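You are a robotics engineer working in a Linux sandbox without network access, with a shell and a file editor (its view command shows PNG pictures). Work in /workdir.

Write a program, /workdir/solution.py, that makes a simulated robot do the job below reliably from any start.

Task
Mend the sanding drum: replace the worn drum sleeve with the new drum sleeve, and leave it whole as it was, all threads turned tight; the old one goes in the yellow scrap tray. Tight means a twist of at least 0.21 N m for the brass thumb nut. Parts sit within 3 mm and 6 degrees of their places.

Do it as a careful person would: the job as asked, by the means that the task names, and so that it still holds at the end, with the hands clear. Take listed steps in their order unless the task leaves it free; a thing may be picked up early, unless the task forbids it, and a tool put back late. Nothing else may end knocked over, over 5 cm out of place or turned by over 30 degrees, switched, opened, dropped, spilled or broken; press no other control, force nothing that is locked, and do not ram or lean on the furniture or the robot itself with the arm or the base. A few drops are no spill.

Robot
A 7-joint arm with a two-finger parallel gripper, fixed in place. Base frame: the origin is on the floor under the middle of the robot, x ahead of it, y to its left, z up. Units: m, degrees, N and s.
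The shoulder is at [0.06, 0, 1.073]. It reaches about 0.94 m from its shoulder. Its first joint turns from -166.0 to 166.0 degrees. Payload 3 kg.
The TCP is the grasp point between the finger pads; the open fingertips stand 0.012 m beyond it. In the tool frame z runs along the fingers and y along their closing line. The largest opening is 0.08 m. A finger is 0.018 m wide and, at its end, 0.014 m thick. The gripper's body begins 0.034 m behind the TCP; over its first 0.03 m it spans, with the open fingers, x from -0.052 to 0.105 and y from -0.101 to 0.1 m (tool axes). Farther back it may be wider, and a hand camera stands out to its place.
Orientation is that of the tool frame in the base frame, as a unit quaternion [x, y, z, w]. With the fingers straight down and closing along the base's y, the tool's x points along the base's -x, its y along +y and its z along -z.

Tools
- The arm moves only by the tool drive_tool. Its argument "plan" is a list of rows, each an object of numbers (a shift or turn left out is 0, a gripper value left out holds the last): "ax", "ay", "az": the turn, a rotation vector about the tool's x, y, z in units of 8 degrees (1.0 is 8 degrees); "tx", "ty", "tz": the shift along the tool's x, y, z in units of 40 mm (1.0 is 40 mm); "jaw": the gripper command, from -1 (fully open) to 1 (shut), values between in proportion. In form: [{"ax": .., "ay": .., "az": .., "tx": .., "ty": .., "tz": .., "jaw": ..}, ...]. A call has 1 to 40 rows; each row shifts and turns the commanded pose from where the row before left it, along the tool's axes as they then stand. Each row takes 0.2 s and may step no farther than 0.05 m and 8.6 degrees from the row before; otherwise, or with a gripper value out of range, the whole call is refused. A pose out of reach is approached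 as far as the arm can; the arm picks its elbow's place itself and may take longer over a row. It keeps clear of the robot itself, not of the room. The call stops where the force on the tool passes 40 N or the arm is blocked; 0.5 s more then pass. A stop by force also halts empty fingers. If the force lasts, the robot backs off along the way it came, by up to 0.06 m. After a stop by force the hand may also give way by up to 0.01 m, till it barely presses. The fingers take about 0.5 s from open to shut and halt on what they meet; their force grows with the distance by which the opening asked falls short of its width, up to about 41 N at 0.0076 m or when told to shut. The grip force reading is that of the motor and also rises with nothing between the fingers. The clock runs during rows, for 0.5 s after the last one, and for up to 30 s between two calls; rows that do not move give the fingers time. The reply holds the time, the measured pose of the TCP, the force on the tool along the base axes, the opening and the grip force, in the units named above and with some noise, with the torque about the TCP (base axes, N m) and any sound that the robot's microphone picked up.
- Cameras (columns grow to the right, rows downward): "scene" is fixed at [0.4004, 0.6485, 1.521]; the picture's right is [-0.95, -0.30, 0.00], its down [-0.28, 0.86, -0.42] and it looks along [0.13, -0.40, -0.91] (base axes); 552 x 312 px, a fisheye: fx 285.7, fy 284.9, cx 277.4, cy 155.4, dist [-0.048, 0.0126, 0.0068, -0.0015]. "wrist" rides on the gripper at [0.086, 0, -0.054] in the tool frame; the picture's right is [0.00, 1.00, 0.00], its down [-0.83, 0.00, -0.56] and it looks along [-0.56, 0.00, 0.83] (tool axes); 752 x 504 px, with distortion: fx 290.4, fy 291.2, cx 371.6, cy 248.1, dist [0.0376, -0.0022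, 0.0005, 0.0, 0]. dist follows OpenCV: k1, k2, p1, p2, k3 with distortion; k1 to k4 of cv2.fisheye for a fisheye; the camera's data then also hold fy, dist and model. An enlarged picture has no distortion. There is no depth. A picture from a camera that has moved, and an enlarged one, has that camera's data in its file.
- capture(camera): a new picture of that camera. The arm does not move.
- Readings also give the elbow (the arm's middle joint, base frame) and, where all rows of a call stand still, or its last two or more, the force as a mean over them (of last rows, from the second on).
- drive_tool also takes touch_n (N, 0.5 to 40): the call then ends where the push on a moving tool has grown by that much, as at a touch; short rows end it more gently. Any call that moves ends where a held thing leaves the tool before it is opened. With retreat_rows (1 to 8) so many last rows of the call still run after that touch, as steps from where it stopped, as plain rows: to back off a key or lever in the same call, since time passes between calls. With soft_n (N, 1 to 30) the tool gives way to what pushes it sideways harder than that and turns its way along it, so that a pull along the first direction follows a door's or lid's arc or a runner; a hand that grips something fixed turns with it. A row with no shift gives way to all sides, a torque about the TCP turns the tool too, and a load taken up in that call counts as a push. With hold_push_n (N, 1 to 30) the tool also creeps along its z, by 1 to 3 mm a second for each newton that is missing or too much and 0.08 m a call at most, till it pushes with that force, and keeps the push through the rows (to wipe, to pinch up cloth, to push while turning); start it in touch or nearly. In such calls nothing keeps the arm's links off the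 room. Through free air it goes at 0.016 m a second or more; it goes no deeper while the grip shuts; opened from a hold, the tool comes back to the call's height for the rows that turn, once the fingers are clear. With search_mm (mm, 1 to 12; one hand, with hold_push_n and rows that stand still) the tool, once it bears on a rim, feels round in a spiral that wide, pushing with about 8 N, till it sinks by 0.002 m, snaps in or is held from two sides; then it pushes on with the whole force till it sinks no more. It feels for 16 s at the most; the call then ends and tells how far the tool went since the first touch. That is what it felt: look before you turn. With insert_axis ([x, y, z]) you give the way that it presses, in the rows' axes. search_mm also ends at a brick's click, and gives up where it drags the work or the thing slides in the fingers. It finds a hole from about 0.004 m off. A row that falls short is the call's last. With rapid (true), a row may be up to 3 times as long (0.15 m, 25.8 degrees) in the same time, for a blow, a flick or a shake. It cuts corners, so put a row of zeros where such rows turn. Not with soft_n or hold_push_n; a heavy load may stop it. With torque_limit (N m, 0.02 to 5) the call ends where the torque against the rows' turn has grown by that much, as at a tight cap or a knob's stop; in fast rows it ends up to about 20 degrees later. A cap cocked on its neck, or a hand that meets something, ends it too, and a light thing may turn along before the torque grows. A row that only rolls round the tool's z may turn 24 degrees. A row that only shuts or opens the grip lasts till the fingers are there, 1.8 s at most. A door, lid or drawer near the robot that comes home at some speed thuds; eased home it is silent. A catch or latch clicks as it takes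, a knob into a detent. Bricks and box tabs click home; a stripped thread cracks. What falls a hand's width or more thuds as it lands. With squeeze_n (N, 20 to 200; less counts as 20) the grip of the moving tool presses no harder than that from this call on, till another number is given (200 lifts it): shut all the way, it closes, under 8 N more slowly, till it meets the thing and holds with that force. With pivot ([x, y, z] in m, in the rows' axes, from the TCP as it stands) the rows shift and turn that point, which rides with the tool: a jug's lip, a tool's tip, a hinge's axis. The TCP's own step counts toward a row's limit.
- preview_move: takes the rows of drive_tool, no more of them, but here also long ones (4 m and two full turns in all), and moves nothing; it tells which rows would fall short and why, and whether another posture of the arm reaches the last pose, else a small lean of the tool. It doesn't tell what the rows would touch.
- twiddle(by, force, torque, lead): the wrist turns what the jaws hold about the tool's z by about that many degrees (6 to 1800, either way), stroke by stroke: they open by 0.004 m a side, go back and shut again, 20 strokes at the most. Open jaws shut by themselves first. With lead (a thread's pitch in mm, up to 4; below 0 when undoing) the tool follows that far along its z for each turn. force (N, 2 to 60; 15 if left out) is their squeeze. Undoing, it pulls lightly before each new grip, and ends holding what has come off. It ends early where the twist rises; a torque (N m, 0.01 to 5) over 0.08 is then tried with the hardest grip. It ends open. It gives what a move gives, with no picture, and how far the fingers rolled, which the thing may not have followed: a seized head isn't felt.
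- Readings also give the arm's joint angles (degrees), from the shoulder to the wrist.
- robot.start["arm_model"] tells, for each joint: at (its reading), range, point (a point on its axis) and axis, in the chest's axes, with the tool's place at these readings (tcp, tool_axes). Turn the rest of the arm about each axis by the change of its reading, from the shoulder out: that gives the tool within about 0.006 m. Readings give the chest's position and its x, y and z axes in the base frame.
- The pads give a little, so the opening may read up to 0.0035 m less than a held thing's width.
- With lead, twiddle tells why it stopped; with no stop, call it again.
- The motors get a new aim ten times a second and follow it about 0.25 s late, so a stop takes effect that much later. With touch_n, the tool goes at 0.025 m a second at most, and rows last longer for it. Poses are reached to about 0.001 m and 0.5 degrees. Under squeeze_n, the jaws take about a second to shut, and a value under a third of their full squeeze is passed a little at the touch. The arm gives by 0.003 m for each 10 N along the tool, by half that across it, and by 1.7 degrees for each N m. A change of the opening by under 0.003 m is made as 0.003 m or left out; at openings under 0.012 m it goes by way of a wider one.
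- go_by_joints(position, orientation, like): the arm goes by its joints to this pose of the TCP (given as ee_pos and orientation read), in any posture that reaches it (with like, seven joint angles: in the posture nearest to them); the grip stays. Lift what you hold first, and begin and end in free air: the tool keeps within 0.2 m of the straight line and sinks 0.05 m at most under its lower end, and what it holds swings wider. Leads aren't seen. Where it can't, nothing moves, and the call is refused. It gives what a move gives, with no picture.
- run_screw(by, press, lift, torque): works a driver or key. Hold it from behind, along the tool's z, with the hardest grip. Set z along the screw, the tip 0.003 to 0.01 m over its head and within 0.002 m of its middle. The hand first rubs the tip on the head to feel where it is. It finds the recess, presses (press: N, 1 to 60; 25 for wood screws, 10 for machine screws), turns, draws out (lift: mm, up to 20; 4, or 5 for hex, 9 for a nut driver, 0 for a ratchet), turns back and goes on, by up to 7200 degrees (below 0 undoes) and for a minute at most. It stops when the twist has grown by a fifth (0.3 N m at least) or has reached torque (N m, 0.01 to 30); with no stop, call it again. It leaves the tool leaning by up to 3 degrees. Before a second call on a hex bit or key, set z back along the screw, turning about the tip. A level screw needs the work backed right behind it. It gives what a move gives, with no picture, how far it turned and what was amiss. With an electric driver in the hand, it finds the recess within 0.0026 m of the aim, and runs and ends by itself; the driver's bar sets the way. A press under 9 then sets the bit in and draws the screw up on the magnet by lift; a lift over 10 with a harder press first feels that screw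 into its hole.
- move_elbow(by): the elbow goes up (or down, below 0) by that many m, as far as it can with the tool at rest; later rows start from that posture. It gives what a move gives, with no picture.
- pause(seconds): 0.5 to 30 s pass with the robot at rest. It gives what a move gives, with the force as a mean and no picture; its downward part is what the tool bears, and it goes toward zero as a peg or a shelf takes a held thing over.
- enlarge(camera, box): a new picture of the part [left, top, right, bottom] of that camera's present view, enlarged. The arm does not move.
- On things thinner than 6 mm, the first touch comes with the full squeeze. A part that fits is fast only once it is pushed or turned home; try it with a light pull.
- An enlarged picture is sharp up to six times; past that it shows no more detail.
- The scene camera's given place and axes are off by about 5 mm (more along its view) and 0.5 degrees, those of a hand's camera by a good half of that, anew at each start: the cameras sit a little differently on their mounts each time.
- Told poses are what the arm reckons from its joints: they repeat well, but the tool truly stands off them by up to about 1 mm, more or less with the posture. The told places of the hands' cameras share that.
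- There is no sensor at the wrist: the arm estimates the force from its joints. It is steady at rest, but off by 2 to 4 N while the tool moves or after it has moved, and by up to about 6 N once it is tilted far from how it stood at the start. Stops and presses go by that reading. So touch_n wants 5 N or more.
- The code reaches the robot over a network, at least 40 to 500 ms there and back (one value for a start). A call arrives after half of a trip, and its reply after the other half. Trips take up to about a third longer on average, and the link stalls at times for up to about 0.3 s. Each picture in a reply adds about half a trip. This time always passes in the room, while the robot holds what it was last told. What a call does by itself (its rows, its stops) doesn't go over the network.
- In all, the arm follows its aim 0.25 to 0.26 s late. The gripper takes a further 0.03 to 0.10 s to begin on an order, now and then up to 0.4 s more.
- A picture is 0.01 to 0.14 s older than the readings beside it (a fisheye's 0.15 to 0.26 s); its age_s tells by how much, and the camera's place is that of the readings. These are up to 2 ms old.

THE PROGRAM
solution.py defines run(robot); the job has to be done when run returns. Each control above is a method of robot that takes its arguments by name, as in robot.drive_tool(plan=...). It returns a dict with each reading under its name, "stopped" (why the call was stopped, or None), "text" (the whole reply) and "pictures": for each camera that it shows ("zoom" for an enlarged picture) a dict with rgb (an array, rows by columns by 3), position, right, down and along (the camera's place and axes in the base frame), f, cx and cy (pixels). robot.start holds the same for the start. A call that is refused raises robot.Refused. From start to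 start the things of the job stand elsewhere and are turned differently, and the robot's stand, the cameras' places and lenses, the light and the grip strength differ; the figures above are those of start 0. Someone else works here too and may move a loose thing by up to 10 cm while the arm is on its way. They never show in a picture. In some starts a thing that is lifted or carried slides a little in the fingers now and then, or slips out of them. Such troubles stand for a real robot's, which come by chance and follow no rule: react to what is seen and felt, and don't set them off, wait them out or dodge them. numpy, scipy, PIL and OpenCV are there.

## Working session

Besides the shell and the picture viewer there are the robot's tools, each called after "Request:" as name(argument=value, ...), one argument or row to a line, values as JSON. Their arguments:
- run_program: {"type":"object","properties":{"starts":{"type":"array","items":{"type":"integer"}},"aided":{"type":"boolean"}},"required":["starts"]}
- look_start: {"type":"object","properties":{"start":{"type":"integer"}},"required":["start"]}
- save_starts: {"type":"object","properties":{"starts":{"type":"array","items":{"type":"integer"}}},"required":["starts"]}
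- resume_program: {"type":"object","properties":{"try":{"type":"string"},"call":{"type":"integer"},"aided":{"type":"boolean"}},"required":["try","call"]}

Start 0 reads:
clock: 0.0
ee_pos: [0.3991, 0.0467, 1.0933]
orientation: [0.0, 1.0, 0.0, 0.0]
wrist_force: [0.1, -0.1, 0.0]
ft_torque: [0.02, 0.02, 0.01]
gripper_width: 0.08
grip_force: 0.1
joint angles: [8.0, -38.4, -0.1, 151.1, -0.1, 67.4, 8.0]
elbow: [-0.07, -0.0191, 1.3721]
chest position: [-0.0001, -0.0001, 1.0731]
chest axes: [[1.0, 0.0, 0.0], [0.0, 1.0, 0.0], [0.0, 0.0, 1.0]]
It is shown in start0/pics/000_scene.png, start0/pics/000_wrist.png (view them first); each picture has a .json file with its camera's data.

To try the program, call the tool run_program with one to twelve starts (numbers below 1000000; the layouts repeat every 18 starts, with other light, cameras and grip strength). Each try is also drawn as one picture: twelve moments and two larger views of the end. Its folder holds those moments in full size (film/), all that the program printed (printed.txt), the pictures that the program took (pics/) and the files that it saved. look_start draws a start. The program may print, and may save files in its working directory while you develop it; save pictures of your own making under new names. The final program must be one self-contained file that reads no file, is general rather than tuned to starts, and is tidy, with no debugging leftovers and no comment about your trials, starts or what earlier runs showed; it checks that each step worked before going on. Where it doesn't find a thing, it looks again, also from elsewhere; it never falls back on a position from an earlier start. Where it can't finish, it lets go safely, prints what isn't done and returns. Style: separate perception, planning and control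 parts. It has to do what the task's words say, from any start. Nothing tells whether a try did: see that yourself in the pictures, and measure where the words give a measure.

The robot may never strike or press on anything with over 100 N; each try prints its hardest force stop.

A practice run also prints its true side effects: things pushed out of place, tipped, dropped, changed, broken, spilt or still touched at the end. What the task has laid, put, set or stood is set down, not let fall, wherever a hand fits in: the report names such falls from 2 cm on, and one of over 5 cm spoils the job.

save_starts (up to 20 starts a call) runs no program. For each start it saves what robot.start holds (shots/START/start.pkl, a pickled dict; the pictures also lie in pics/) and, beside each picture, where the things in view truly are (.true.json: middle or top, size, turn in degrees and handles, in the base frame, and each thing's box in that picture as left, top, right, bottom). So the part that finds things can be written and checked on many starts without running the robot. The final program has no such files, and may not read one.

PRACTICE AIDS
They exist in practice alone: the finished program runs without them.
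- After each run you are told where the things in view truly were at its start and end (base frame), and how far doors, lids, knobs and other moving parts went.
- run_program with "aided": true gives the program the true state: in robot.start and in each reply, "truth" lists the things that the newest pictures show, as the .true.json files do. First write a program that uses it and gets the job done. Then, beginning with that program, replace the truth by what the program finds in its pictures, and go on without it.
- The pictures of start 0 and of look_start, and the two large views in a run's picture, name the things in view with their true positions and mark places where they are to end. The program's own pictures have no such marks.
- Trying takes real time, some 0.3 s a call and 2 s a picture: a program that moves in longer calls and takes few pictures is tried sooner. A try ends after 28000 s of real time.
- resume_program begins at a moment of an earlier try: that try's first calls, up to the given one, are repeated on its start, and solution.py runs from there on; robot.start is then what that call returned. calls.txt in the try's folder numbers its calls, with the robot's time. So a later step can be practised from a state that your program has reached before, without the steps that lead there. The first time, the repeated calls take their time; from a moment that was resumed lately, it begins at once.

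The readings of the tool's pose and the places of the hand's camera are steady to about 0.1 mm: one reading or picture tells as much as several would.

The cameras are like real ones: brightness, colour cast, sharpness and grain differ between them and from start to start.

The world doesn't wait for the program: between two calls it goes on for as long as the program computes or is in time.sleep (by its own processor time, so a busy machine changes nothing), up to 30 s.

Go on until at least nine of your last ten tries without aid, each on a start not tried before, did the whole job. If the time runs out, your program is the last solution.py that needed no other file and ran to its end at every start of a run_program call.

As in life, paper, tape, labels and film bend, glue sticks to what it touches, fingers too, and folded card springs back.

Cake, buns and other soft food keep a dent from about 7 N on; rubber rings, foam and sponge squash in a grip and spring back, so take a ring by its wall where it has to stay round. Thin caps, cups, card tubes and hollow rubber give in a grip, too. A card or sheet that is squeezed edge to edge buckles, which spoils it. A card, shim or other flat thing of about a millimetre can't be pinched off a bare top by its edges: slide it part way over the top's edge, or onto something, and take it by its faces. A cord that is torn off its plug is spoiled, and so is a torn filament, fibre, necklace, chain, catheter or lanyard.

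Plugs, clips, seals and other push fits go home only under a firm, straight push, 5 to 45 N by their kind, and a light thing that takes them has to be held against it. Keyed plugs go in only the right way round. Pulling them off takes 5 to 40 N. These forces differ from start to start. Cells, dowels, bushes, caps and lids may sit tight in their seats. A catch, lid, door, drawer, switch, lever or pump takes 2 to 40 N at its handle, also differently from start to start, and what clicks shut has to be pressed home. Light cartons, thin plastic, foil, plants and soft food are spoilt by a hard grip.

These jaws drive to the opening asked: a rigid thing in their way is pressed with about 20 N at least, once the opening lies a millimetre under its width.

```bash
cd /workdir; ls -laR . | head -50; cat start0/pics/*.json
```

```text
.:
total 16
drwxr-xr-x  4 agent agent 4096 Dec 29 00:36 .
drwxr-xr-x 22 root  root  4096 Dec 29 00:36 ..
drwxr-xr-x  2 agent agent 4096 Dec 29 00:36 pics
drwxr-xr-x  3 agent agent 4096 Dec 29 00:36 start0

./pics:
total 8
drwxr-xr-x 2 agent agent 4096 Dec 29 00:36 .
drwxr-xr-x 4 agent agent 4096 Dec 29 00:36 ..

./start0:
total 12
drwxr-xr-x 3 agent agent 4096 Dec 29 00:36 .
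drwxr-xr-x 4 agent agent 4096 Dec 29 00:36 ..
drwxr-xr-x 2 agent agent 4096 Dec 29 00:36 pics

./start0/pics:
total 812
drwxr-xr-x 2 agent agent   4096 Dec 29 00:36 .
drwxr-xr-x 3 agent agent   4096 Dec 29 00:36 ..
-rw-r--r-- 1 agent agent    274 Jan  1  1970 000_scene.json
-rw-r--r-- 1 agent agent 293087 Jan  1  1970 000_scene.png
-rw-r--r-- 1 agent agent    272 Jan  1  1970 000_wrist.json
-rw-r--r-- 1 agent agent 517370 Jan  1  1970 000_wrist.png
{"position": [0.4004, 0.6485, 1.521], "right": [-0.9526, -0.3041, 0.0], "down": [-0.2758, 0.8639, -0.4215], "along": [0.1282, -0.4015, -0.9068], "f": 285.7, "cx": 277.4, "cy": 155.4, "fy": 284.9, "dist": [-0.048, 0.0126, 0.0068, -0.0015], "model": "fisheye", "age_s": 0.187}{"position": [0.3134, 0.0459, 1.1478], "right": [-0.0003, 1.0, -0.0005], "down": [0.8274, 0.0004, 0.5616], "along": [0.5616, -0.0002, -0.8274], "f": 290.4, "cx": 371.6, "cy": 248.1, "fy": 291.2, "dist": [0.0376, -0.0022, 0.0005, 0.0, 0], "model": "radial", "age_s": 0.046}
```

View /workdir/start0/pics/000_scene.png

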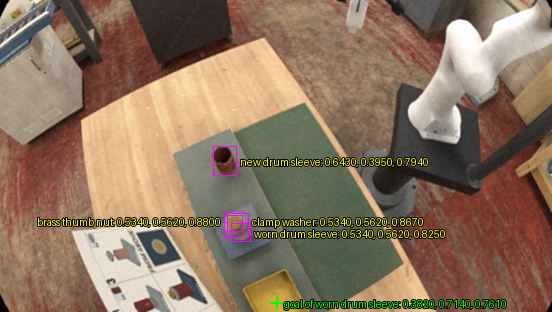

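View /workdir/start0/pics/000_wrist.png

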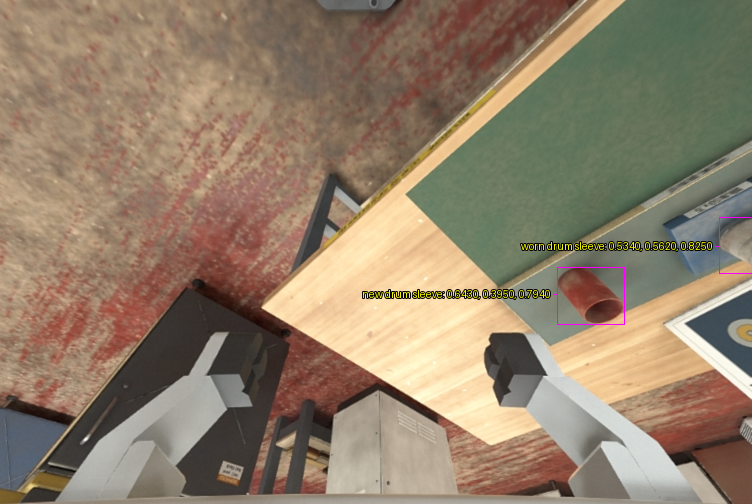

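Request:
save_starts(
  starts=[0,1,2,3,4,5,6,7,8,9,10,11,12,13,14,15,16,17],
)

```text
shots/0: start.pkl, pics/000_scene.true.json, pics/000_wrist.true.json
shots/1: start.pkl, pics/000_scene.true.json, pics/000_wrist.true.json
shots/2: start.pkl, pics/000_scene.true.json, pics/000_wrist.true.json
shots/3: start.pkl, pics/000_scene.true.json, pics/000_wrist.true.json
shots/4: start.pkl, pics/000_scene.true.json, pics/000_wrist.true.json
shots/5: start.pkl, pics/000_scene.true.json, pics/000_wrist.true.json
shots/6: start.pkl, pics/000_scene.true.json, pics/000_wrist.true.json
shots/7: start.pkl, pics/000_scene.true.json, pics/000_wrist.true.json
shots/8: start.pkl, pics/000_scene.true.json, pics/000_wrist.true.json
shots/9: start.pkl, pics/000_scene.true.json, pics/000_wrist.true.json
shots/10: start.pkl, pics/000_scene.true.json, pics/000_wrist.true.json
shots/11: start.pkl, pics/000_scene.true.json, pics/000_wrist.true.json
shots/12: start.pkl, pics/000_scene.true.json, pics/000_wrist.true.json
shots/13: start.pkl, pics/000_scene.true.json, pics/000_wrist.true.json
shots/14: start.pkl, pics/000_scene.true.json, pics/000_wrist.true.json
shots/15: start.pkl, pics/000_scene.true.json, pics/000_wrist.true.json
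shots/16: start.pkl, pics/000_scene.true.json, pics/000_wrist.true.json
shots/17: start.pkl, pics/000_scene.true.json, pics/000_wrist.true.json
```

Request:
look_start(
  start=1,
)

```text
clock: 0.0
ee_pos: [0.1869, 0.4428, 1.0666]
orientation: [0.002, 1.0, 0.0, -0.001]
wrist_force: [-0.1, -0.1, -0.2]
ft_torque: [0.02, -0.01, -0.01]
gripper_width: 0.0799
grip_force: 0.1
joint angles: [73.5, -14.5, 0.5, 135.4, 0.3, 59.1, 74.0]
elbow: [0.0599, 0.001, 1.4]
chest position: [-0.0001, 0.0001, 1.0729]
chest axes: [[1.0, -0.0002, 0.0], [0.0002, 1.0, 0.0], [0.0, 0.0, 1.0]]
pictures: runs/002_start1/pics/000_scene.png, runs/002_start1/pics/000_wrist.png
```

```bash
cd /workdir; ls -R shots/0; cat shots/0/pics/*.true.json; python3 -c "
import pickle
d=pickle.load(open('shots/0/start.pkl','rb'))
for k,v in d.items():
    if k!='pictures': print(k,':',v)
for k,v in d['pictures'].items():
    print(k,{a:(b if a!='rgb' else b.shape) for a,b in v.items()})
"; nproc; free -g; python3 --version; pip list 2>/dev/null
```

```text
shots/0:
pics
start.pkl

shots/0/pics:
000_scene.json
000_scene.png
000_scene.true.json
000_wrist.json
000_wrist.png
000_wrist.true.json
{"time_s": 0.0, "things": [{"name": "new drum sleeve", "centre": [0.643, 0.395, 0.794], "size": [0.054, 0.053, 0.074], "yaw": 166.0, "tilt": 0, "foot_top_z": [0.757, 0.831], "box": [213, 146, 236, 175]}, {"name": "clamp washer", "centre": [0.534, 0.562, 0.867], "size": [0.055, 0.052, 0.009], "yaw": -45.0, "tilt": 0, "foot_top_z": [0.863, 0.872], "box": [224, 213, 248, 237]}, {"name": "brass thumb nut", "centre": [0.534, 0.562, 0.88], "size": [0.033, 0.033, 0.016], "yaw": -45.0, "tilt": 0, "foot_top_z": [0.872, 0.888], "box": [227, 215, 242, 231]}, {"name": "worn drum sleeve", "centre": [0.534, 0.562, 0.825], "size": [0.054,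 0.053, 0.074], "yaw": -45.0, "tilt": 0, "foot_top_z": [0.788, 0.862], "box": [231, 223, 250, 241]}, {"name": "yellow scrap tray", "top": [0.382, 0.714, 0.761], "size": [0.14, 0.11], "yaw": -45.0}]}{"time_s": 0.0, "things": [{"name": "new drum sleeve", "centre": [0.643, 0.395, 0.794], "size": [0.054, 0.053, 0.074], "yaw": 166.0, "tilt": 0, "foot_top_z": [0.757, 0.831], "box": [557, 267, 624, 324]}, {"name": "clamp washer", "centre": [0.534, 0.562, 0.867], "size": [0.055, 0.052, 0.009], "yaw": -45.0, "tilt": 0, "foot_top_z": [0.863, 0.872]}, {"name": "brass thumb nut", "centre": [0.534, 0.562, 0.88], "size": [0.033, 0.033, 0.016], "yaw": -45.0, "tilt": 0, "foot_top_z": [0.872, 0.888]}, {"name": "worn drum sleeve", "centre": [0.534, 0.562, 0.825], "size": [0.054, 0.053, 0.074], "yaw": -45.0, "tilt": 0, "foot_top_z": [0.788, 0.862], "box": [719, 217, 765, 273]}, {"name": "yellow scrap tray", "top": [0.382, 0.714, 0.761], "size": [0.14, 0.11], "yaw": -45.0}]}stopped : None
text : clock: 0.0
ee_pos: [0.3991, 0.0467, 1.0933]
orientation: [0.0, 1.0, 0.0, 0.0]
wrist_force: [0.1, -0.1, 0.0]
ft_torque: [0.02, 0.02, 0.01]
gripper_width: 0.08
grip_force: 0.1
joint angles: [8.0, -38.4, -0.1, 151.1, -0.1, 67.4, 8.0]
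elbow: [-0.07, -0.0191, 1.3721]
chest position: [-0.0001, -0.0001, 1.0731]
chest axes: [[1.0, 0.0, 0.0], [0.0, 1.0, 0.0], [0.0, 0.0, 1.0]]
clock : 0.0
ee_pos : [0.3991, 0.0467, 1.0933]
orientation : [0.0, 1.0, 0.0, 0.0]
wrist_force : [0.1, -0.1, 0.0]
ft_torque : [0.02, 0.02, 0.01]
gripper_width : 0.08
grip_force : 0.1
joint angles : [8.0, -38.4, -0.1, 151.1, -0.1, 67.4, 8.0]
elbow : [-0.07, -0.0191, 1.3721]
chest position : [-0.0001, -0.0001, 1.0731]
chest axes : [[1.0, 0.0, 0.0], [0.0, 1.0, 0.0], [0.0, 0.0, 1.0]]
arm_model : {'at': [8.02, -38.43, -0.14, 151.05, -0.11, 67.37, 7.97], 'range': [[-164.0, 164.0], [-99.0, 99.0], [-164.0, 164.0], [6.0, 174.0], [-164.0, 164.0], [-33.0, 179.0], [-209.0, 119.0]], 'point': [[0.06, 0.0, 0.0], [0.06, 0.0, 0.0], [-0.1345, -0.0274, 0.2475], [-0.0705, -0.0186, 0.2988], [0.312, 0.0347, 0.2273], [0.312, 0.0347, 0.2273], [0.3992, 0.0468, 0.1203]], 'axis': [[0.0, 0.0, 1.0], [-0.1395, 0.9902, 0.0], [-0.6155, -0.0867, 0.7833], [-0.1376, 0.9905, 0.0016], [0.9142, 0.1276, -0.3846], [-0.1383, 0.9904, -0.0002], [0.0002, -0.0002, -1.0]], 'slides': [False, False, False, False, False, False, False], 'tcp': [0.3992, 0.0468, 0.0203], 'tool_axes': [[-1.0, 0.0003, -0.0002], [0.0003, 1.0, -0.0002], [0.0002, -0.0002, -1.0]]}
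scene {'position': array([0.4004, 0.6485, 1.521 ]), 'right': array([-0.9526, -0.3041,  0.    ]), 'down': array([-0.2758,  0.8639, -0.4215]), 'along': array([ 0.1282, -0.4015, -0.9068]), 'f': 285.7, 'cx': 277.4, 'cy': 155.4, 'fy': 284.9, 'dist': array([-0.048 ,  0.0126,  0.0068, -0.0015]), 'model': 'fisheye', 'age_s': 0.187, 'rgb': (312, 552, 3)}
wrist {'position': array([0.3134, 0.0459, 1.1478]), 'right': array([-3.e-04,  1.e+00, -5.e-04]), 'down': array([8.274e-01, 4.000e-04, 5.616e-01]), 'along': array([ 5.616e-01, -2.000e-04, -8.274e-01]), 'f': 290.4, 'cx': 371.6, 'cy': 248.1, 'fy': 291.2, 'dist': array([ 0.0376, -0.0022,  0.0005,  0.    ,  0.    ]), 'model': 'radial', 'age_s': 0.046, 'rgb': (504, 752, 3)}
2
               total        used        free      shared  buff/cache   available
Mem:               3           0           3           0           0           3
Swap:              0           0           0
Python 3.13.15
```

```bash
cd /workdir; mkdir -p work; python3 -c "
import cv2, numpy as np
for cam in ['scene','wrist']:
  for part in range(2):
    ims=[cv2.imread(f'shots/{i}/pics/000_{cam}.png') for i in range(part*9,part*9+9)]
    print([i.shape for i in ims])
    ims=[cv2.resize(i,(ims[0].shape[1],ims[0].shape[0])) for i in ims]
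    g=np.vstack([np.hstack(ims[r*3:r*3+3]) for r in range(3)])
    cv2.imwrite(f'work/{cam}{part}.png',g)
"
```

```text
[(312, 552, 3), (312, 552, 3), (312, 552, 3), (312, 552, 3), (312, 552, 3), (312, 552, 3), (312, 552, 3), (312, 552, 3), (312, 552, 3)]
[(312, 552, 3), (312, 552, 3), (312, 552, 3), (312, 552, 3), (312, 552, 3), (312, 552, 3), (312, 552, 3), (312, 552, 3), (312, 552, 3)]
[(504, 752, 3), (504, 752, 3), (504, 752, 3), (504, 752, 3), (504, 752, 3), (504, 752, 3), (504, 752, 3), (504, 752, 3), (504, 752, 3)]
[(504, 752, 3), (504, 752, 3), (504, 752, 3), (504, 752, 3), (504, 752, 3), (504, 752, 3), (504, 752, 3), (504, 752, 3), (504, 752, 3)]
```

View /workdir/work/scene0.png

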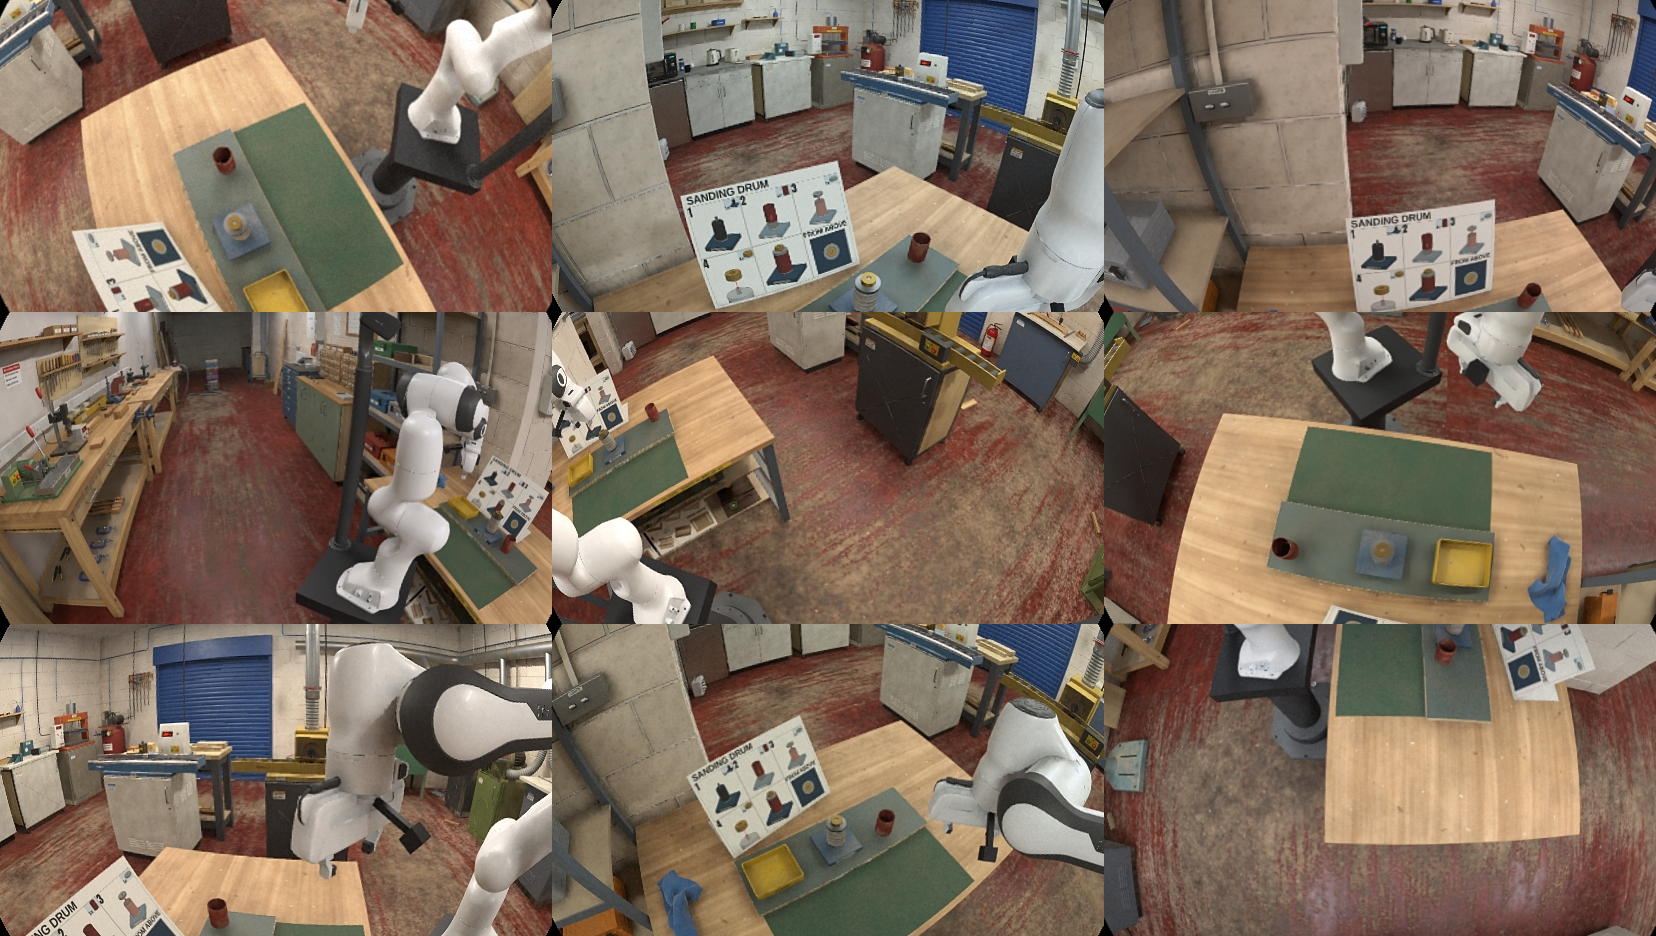

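View /workdir/work/scene1.png

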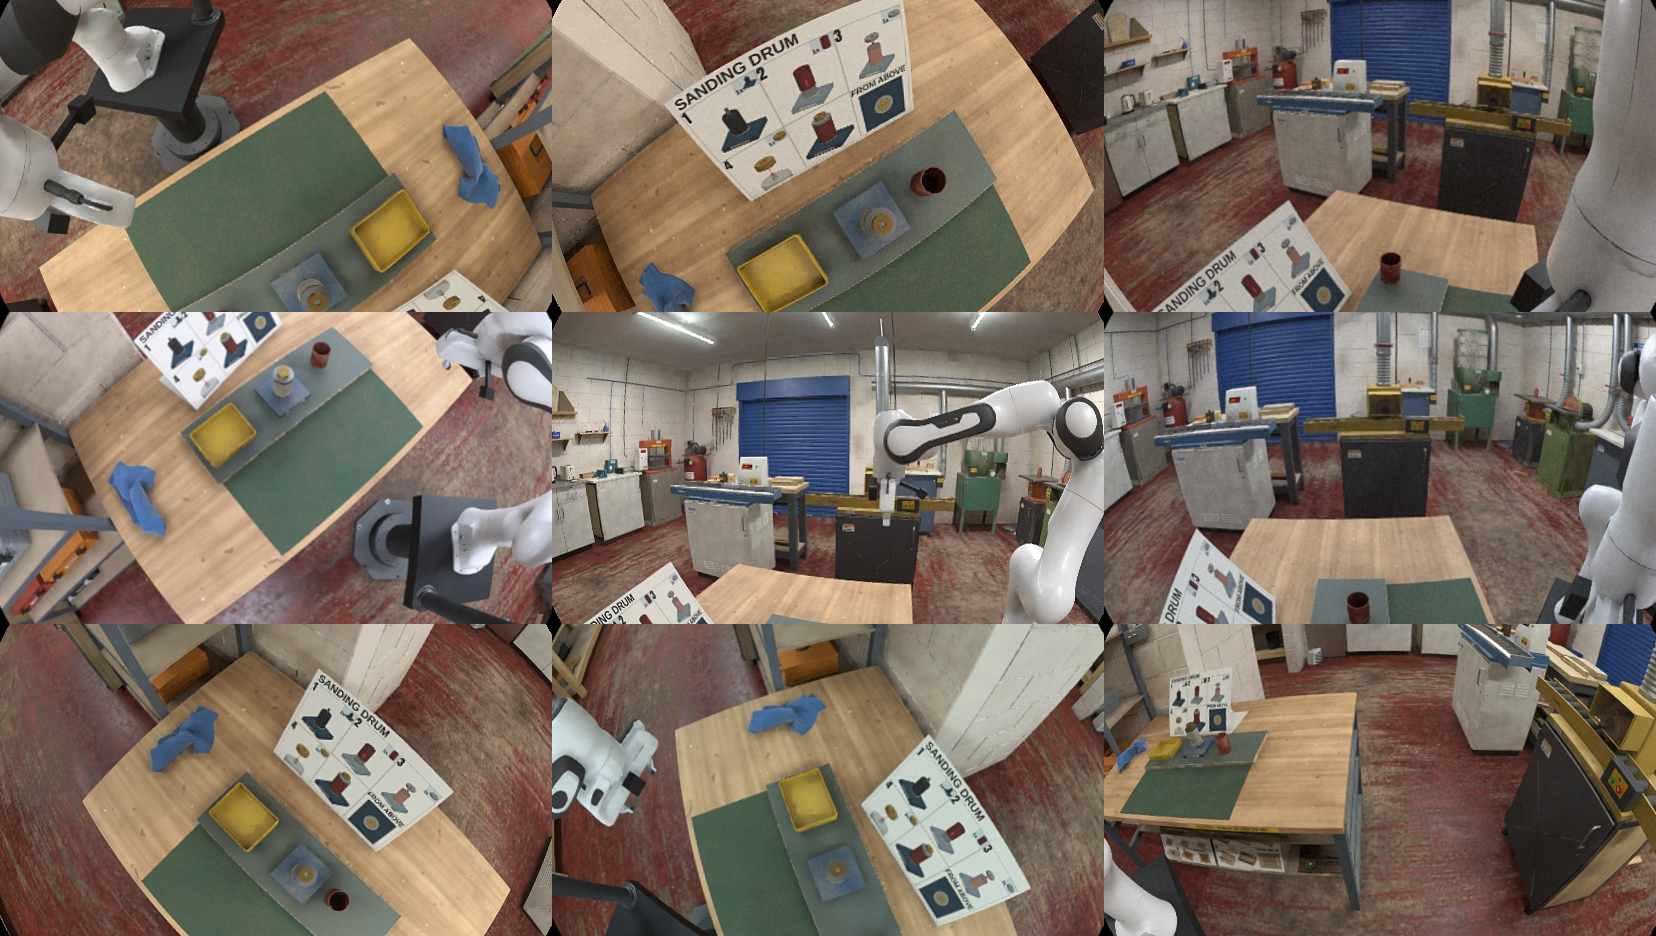

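```bash
cd /workdir; python3 -c "
import json,pickle,numpy as np
for i in range(18):
    t=json.load(open(f'shots/{i}/pics/000_scene.true.json'))
    d=pickle.load(open(f'shots/{i}/start.pkl','rb'))
    print(i,'ee',d['ee_pos'],'cam',d['pictures']['scene']['position'], d['chest position'], d['arm_model']['point'][0])
    for x in t['things']:
        print('    ',x['name'],x.get('centre',x.get('top')),x['size'],x['yaw'],x.get('foot_top_z'))
"
```

```text
0 ee [0.3991, 0.0467, 1.0933] cam [0.4004 0.6485 1.521 ] [-0.0001, -0.0001, 1.0731] [0.06, 0.0, 0.0]
     new drum sleeve [0.643, 0.395, 0.794] [0.054, 0.053, 0.074] 166.0 [0.757, 0.831]
     clamp washer [0.534, 0.562, 0.867] [0.055, 0.052, 0.009] -45.0 [0.863, 0.872]
     brass thumb nut [0.534, 0.562, 0.88] [0.033, 0.033, 0.016] -45.0 [0.872, 0.888]
     worn drum sleeve [0.534, 0.562, 0.825] [0.054, 0.053, 0.074] -45.0 [0.788, 0.862]
     yellow scrap tray [0.382, 0.714, 0.761] [0.14, 0.11] -45.0 None
1 ee [0.1869, 0.4428, 1.0666] cam [0.0531 0.6503 1.3626] [-0.0001, 0.0001, 1.0729] [0.06, 0.0, 0.0]
     new drum sleeve [0.617, 0.44, 0.794] [0.054, 0.053, 0.074] -17.0 [0.757, 0.831]
     clamp washer [0.428, 0.597, 0.867] [0.055, 0.052, 0.009] -45.0 [0.863, 0.872]
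     brass thumb nut [0.428, 0.597, 0.88] [0.033, 0.033, 0.016] -45.0 [0.872, 0.888]
     worn drum sleeve [0.428, 0.597, 0.825] [0.054, 0.053, 0.074] -45.0 [0.788, 0.862]
     yellow scrap tray [0.276, 0.749, 0.761] [0.14, 0.11] -45.0 None
     sanding drum [0.428, 0.597, 0.821] [0.12, 0.12, 0.129] -45.0 [0.757, 0.886]
     sanding drum kit board [0.428, 0.597, 0.748] [0.62, 0.2, 0.017] -45.0 [0.74, 0.757]
     yellow scrap tray [0.276, 0.749, 0.774] [0.15, 0.12, 0.035] -45.0 [0.757, 0.792]
2 ee [0.389, 0.318, 1.1254] cam [0.0523 0.6518 1.5223] [-0.0, 0.0001, 1.0729] [0.06, 0.0, 0.0]
     new drum sleeve [0.606, 0.52, 0.794] [0.054, 0.053, 0.074] -104.0 [0.757, 0.831]
     clamp washer [0.392, 0.633, 0.867] [0.055, 0.052, 0.009] -45.0 [0.863, 0.872]
     brass thumb nut [0.392, 0.633, 0.88] [0.033, 0.033, 0.016] -45.0 [0.872, 0.888]
     worn drum sleeve [0.392, 0.633, 0.825] [0.054, 0.053, 0.074] -45.0 [0.788, 0.862]
     yellow scrap tray [0.24, 0.785, 0.761] [0.14, 0.11] -45.0 None
3 ee [0.2395, 0.4439, 1.069] cam [ 0.0484 -0.6473  1.5225] [0.0002, -0.0002, 1.0729] [0.06, 0.0, 0.0]
     new drum sleeve [0.59, 0.443, 0.794] [0.054, 0.053, 0.074] 86.0 [0.757, 0.831]
     clamp washer [0.499, 0.527, 0.867] [0.055, 0.052, 0.009] -45.0 [0.863, 0.872]
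     brass thumb nut [0.499, 0.527, 0.88] [0.033, 0.033, 0.016] -45.0 [0.872, 0.888]
     worn drum sleeve [0.499, 0.527, 0.825] [0.054, 0.053, 0.074] -45.0 [0.788, 0.862]
     yellow scrap tray [0.347, 0.679, 0.761] [0.14, 0.11] -45.0 None
     sanding drum [0.499, 0.527, 0.821] [0.12, 0.12, 0.129] -45.0 [0.757, 0.886]
     yellow scrap tray [0.347, 0.679, 0.774] [0.15, 0.12, 0.035] -45.0 [0.757, 0.792]
     sanding drum kit board [0.499, 0.527, 0.748] [0.62, 0.2, 0.017] -45.0 [0.74, 0.757]
4 ee [0.3964, 0.3537, 1.0896] cam [ 0.0521 -0.4997  1.5214] [-0.0001, -0.0001, 1.073] [0.06, 0.0, 0.0]
     new drum sleeve [0.752, 0.441, 0.794] [0.054, 0.053, 0.074] -44.0 [0.757, 0.831]
     clamp washer [0.534, 0.562, 0.867] [0.055, 0.052, 0.009] -45.0 [0.863, 0.872]
     brass thumb nut [0.534, 0.562, 0.88] [0.033, 0.033, 0.016] -45.0 [0.872, 0.888]
     worn drum sleeve [0.534, 0.562, 0.825] [0.054, 0.053, 0.074] -45.0 [0.788, 0.862]
     yellow scrap tray [0.382, 0.714, 0.761] [0.14, 0.11] -45.0 None
     sanding drum [0.534, 0.562, 0.821] [0.12, 0.12, 0.129] -45.0 [0.757, 0.886]
     sanding drum kit board [0.534, 0.562, 0.748] [0.62, 0.2, 0.017] -45.0 [0.74, 0.757]
5 ee [0.026, 0.4796, 1.0933] cam [0.3992 0.6488 1.521 ] [0.0, -0.0001, 1.073] [0.06, 0.0, 0.0]
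     new drum sleeve [0.561, 0.446, 0.794] [0.054, 0.053, 0.074] -9.0 [0.757, 0.831]
     clamp washer [0.357, 0.598, 0.867] [0.055, 0.052, 0.009] -45.0 [0.863, 0.872]
     brass thumb nut [0.357, 0.598, 0.88] [0.033, 0.033, 0.016] -45.0 [0.872, 0.888]
     worn drum sleeve [0.357, 0.598, 0.825] [0.054, 0.053, 0.074] -45.0 [0.788, 0.862]
     yellow scrap tray [0.205, 0.75, 0.761] [0.14, 0.11] -45.0 None
6 ee [0.2577, 0.3578, 1.1478] cam [0.0527 0.6479 1.3632] [0.0001, 0.0, 1.0729] [0.06, 0.0, 0.0]
     new drum sleeve [0.613, 0.424, 0.794] [0.054, 0.053, 0.074] -131.0 [0.757, 0.831]
     clamp washer [0.392, 0.562, 0.867] [0.055, 0.052, 0.009] -45.0 [0.863, 0.872]
     brass thumb nut [0.392, 0.562, 0.88] [0.033, 0.033, 0.016] -45.0 [0.872, 0.888]
     worn drum sleeve [0.392, 0.562, 0.825] [0.054, 0.053, 0.074] -45.0 [0.788, 0.862]
     yellow scrap tray [0.24, 0.714, 0.761] [0.14, 0.11] -45.0 None
     sanding drum [0.392, 0.562, 0.821] [0.12, 0.12, 0.129] -45.0 [0.757, 0.886]
7 ee [0.3771, 0.305, 1.0964] cam [0.0524 0.5006 1.5217] [-0.0001, 0.0001, 1.0732] [0.06, 0.0, 0.0]
     new drum sleeve [0.587, 0.46, 0.794] [0.054, 0.053, 0.074] 82.0 [0.757, 0.831]
     clamp washer [0.499, 0.598, 0.867] [0.055, 0.052, 0.009] -45.0 [0.863, 0.872]
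     brass thumb nut [0.499, 0.598, 0.88] [0.033, 0.033, 0.016] -45.0 [0.872, 0.888]
     worn drum sleeve [0.499, 0.598, 0.825] [0.054, 0.053, 0.074] -45.0 [0.788, 0.862]
     yellow scrap tray [0.346, 0.75, 0.761] [0.14, 0.11] -45.0 None
     sanding drum [0.499, 0.598, 0.821] [0.12, 0.12, 0.129] -45.0 [0.757, 0.886]
8 ee [0.4599, 0.2694, 1.0503] cam [ 0.4    -0.4997  1.5207] [0.0, 0.0001, 1.0731] [0.06, 0.0, 0.0]
     new drum sleeve [0.586, -0.033, 0.794] [0.054, 0.053, 0.074] -88.0 [0.757, 0.831]
     clamp washer [0.625, 0.07, 0.867] [0.055, 0.052, 0.009] -90.0 [0.863, 0.872]
     brass thumb nut [0.625, 0.07, 0.88] [0.033, 0.033, 0.016] -90.0 [0.872, 0.888]
     worn drum sleeve [0.625, 0.07, 0.825] [0.054, 0.053, 0.074] -90.0 [0.788, 0.862]
     yellow scrap tray [0.625, 0.285, 0.761] [0.14, 0.11] -90.0 None
     yellow scrap tray [0.625, 0.285, 0.774] [0.15, 0.12, 0.035] -90.0 [0.757, 0.792]
     sanding drum [0.625, 0.07, 0.821] [0.12, 0.12, 0.129] -90.0 [0.757, 0.886]
     sanding drum kit board [0.625, 0.07, 0.748] [0.62, 0.2, 0.017] -90.0 [0.74, 0.757]
9 ee [0.4113, 0.2578, 1.0515] cam [0.399  0.4998 1.3608] [0.0001, -0.0001, 1.0731] [0.06, 0.0, 0.0]
     new drum sleeve [0.614, 0.437, 0.794] [0.054, 0.053, 0.074] 149.0 [0.757, 0.831]
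     clamp washer [0.499, 0.597, 0.867] [0.055, 0.052, 0.009] -45.0 [0.863, 0.872]
     brass thumb nut [0.499, 0.597, 0.88] [0.033, 0.033, 0.016] -45.0 [0.872, 0.888]
     worn drum sleeve [0.499, 0.597, 0.825] [0.054, 0.053, 0.074] -45.0 [0.788, 0.862]
     yellow scrap tray [0.347, 0.749, 0.761] [0.14, 0.11] -45.0 None
     sanding drum [0.499, 0.597, 0.821] [0.12, 0.12, 0.129] -45.0 [0.757, 0.886]
10 ee [0.2672, 0.4493, 1.045] cam [0.4007 0.6501 1.3607] [-0.0001, 0.0001, 1.073] [0.06, 0.0, 0.0]
     new drum sleeve [0.492, 0.469, 0.794] [0.054, 0.053, 0.074] -68.0 [0.757, 0.831]
     clamp washer [0.393, 0.562, 0.867] [0.055, 0.052, 0.009] -45.0 [0.863, 0.872]
     brass thumb nut [0.393, 0.562, 0.88] [0.033, 0.033, 0.016] -45.0 [0.872, 0.888]
     worn drum sleeve [0.393, 0.562, 0.825] [0.054, 0.053, 0.074] -45.0 [0.788, 0.862]
     yellow scrap tray [0.241, 0.714, 0.761] [0.14, 0.11] -45.0 None
     sanding drum [0.393, 0.562, 0.821] [0.12, 0.12, 0.129] -45.0 [0.757, 0.886]
     sanding drum kit board [0.393, 0.562, 0.748] [0.62, 0.2, 0.017] -45.0 [0.74, 0.757]
     yellow scrap tray [0.241, 0.714, 0.774] [0.15, 0.12, 0.035] -45.0 [0.757, 0.792]
11 ee [0.2331, 0.4974, 1.1432] cam [0.2229 0.6487 1.3628] [0.0002, 0.0001, 1.0731] [0.06, 0.0, 0.0]
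     new drum sleeve [0.693, 0.414, 0.794] [0.054, 0.053, 0.074] 6.0 [0.757, 0.831]
     clamp washer [0.463, 0.562, 0.867] [0.055, 0.052, 0.009] -45.0 [0.863, 0.872]
     brass thumb nut [0.463, 0.562, 0.88] [0.033, 0.033, 0.016] -45.0 [0.872, 0.888]
     worn drum sleeve [0.463, 0.562, 0.825] [0.054, 0.053, 0.074] -45.0 [0.788, 0.862]
     yellow scrap tray [0.311, 0.714, 0.761] [0.14, 0.11] -45.0 None
     sanding drum [0.463, 0.562, 0.821] [0.12, 0.12, 0.129] -45.0 [0.757, 0.886]
     yellow scrap tray [0.311, 0.714, 0.774] [0.15, 0.12, 0.035] -45.0 [0.757, 0.792]
12 ee [0.4128, 0.2553, 1.062] cam [0.0507 0.65   1.5207] [0.0, 0.0, 1.0729] [0.06, 0.0, 0.0]
     new drum sleeve [0.556, 0.564, 0.794] [0.054, 0.053, 0.074] 18.0 [0.757, 0.831]
     clamp washer [0.428, 0.668, 0.867] [0.055, 0.052, 0.009] -45.0 [0.863, 0.872]
     brass thumb nut [0.428, 0.668, 0.88] [0.033, 0.033, 0.016] -45.0 [0.872, 0.888]
     worn drum sleeve [0.428, 0.668, 0.825] [0.054, 0.053, 0.074] -45.0 [0.788, 0.862]
     yellow scrap tray [0.276, 0.82, 0.761] [0.14, 0.11] -45.0 None
13 ee [0.4161, -0.258, 1.1421] cam [0.4008 0.4966 1.3638] [-0.0001, 0.0001, 1.073] [0.06, 0.0, 0.0]
     new drum sleeve [0.656, -0.033, 0.794] [0.054, 0.053, 0.074] -175.0 [0.757, 0.831]
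     clamp washer [0.675, 0.07, 0.867] [0.055, 0.052, 0.009] -90.0 [0.863, 0.872]
     brass thumb nut [0.675, 0.07, 0.88] [0.033, 0.033, 0.016] -90.0 [0.872, 0.888]
     worn drum sleeve [0.675, 0.07, 0.825] [0.054, 0.053, 0.074] -90.0 [0.788, 0.862]
     yellow scrap tray [0.675, 0.285, 0.761] [0.14, 0.11] -90.0 None
14 ee [0.127, 0.3936, 1.0794] cam [0.2222 0.6476 1.3628] [-0.0001, 0.0002, 1.073] [0.06, 0.0, 0.0]
     new drum sleeve [0.562, 0.358, 0.794] [0.054, 0.053, 0.074] 77.0 [0.757, 0.831]
     clamp washer [0.463, 0.491, 0.867] [0.055, 0.052, 0.009] -45.0 [0.863, 0.872]
     brass thumb nut [0.463, 0.491, 0.88] [0.033, 0.033, 0.016] -45.0 [0.872, 0.888]
     worn drum sleeve [0.463, 0.491, 0.825] [0.054, 0.053, 0.074] -45.0 [0.788, 0.862]
     yellow scrap tray [0.311, 0.643, 0.761] [0.14, 0.11] -45.0 None
     yellow scrap tray [0.311, 0.643, 0.774] [0.15, 0.12, 0.035] -45.0 [0.757, 0.792]
15 ee [0.356, 0.3296, 1.0569] cam [0.4    0.6511 1.5208] [0.0, -0.0, 1.0729] [0.06, 0.0, 0.0]
     new drum sleeve [0.549, 0.561, 0.794] [0.054, 0.053, 0.074] -163.0 [0.757, 0.831]
     clamp washer [0.463, 0.633, 0.867] [0.055, 0.052, 0.009] -45.0 [0.863, 0.872]
     brass thumb nut [0.463, 0.633, 0.88] [0.033, 0.033, 0.016] -45.0 [0.872, 0.888]
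     worn drum sleeve [0.463, 0.633, 0.825] [0.054, 0.053, 0.074] -45.0 [0.788, 0.862]
     yellow scrap tray [0.311, 0.785, 0.761] [0.14, 0.11] -45.0 None
     sanding drum [0.463, 0.633, 0.821] [0.12, 0.12, 0.129] -45.0 [0.757, 0.886]
     sanding drum kit board [0.463, 0.633, 0.748] [0.62, 0.2, 0.017] -45.0 [0.74, 0.757]
16 ee [-0.0359, 0.5035, 1.0561] cam [0.3994 0.5013 1.521 ] [0.0001, 0.0001, 1.0729] [0.06, 0.0, 0.0]
     new drum sleeve [0.584, 0.417, 0.794] [0.054, 0.053, 0.074] -115.0 [0.757, 0.831]
     clamp washer [0.393, 0.562, 0.867] [0.055, 0.052, 0.009] -45.0 [0.863, 0.872]
     brass thumb nut [0.393, 0.562, 0.88] [0.033, 0.033, 0.016] -45.0 [0.872, 0.888]
     worn drum sleeve [0.393, 0.562, 0.825] [0.054, 0.053, 0.074] -45.0 [0.788, 0.862]
     yellow scrap tray [0.241, 0.714, 0.761] [0.14, 0.11] -45.0 None
17 ee [0.0188, 0.4808, 1.1359] cam [ 0.4019 -0.4983  1.3618] [-0.0001, 0.0, 1.073] [0.06, 0.0, 0.0]
     new drum sleeve [0.553, 0.503, 0.794] [0.054, 0.053, 0.074] 90.0 [0.757, 0.831]
     clamp washer [0.463, 0.633, 0.867] [0.055, 0.052, 0.009] -45.0 [0.863, 0.872]
     brass thumb nut [0.463, 0.633, 0.88] [0.033, 0.033, 0.016] -45.0 [0.872, 0.888]
     worn drum sleeve [0.463, 0.633, 0.825] [0.054, 0.053, 0.074] -45.0 [0.788, 0.862]
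     yellow scrap tray [0.311, 0.785, 0.761] [0.14, 0.11] -45.0 None
```

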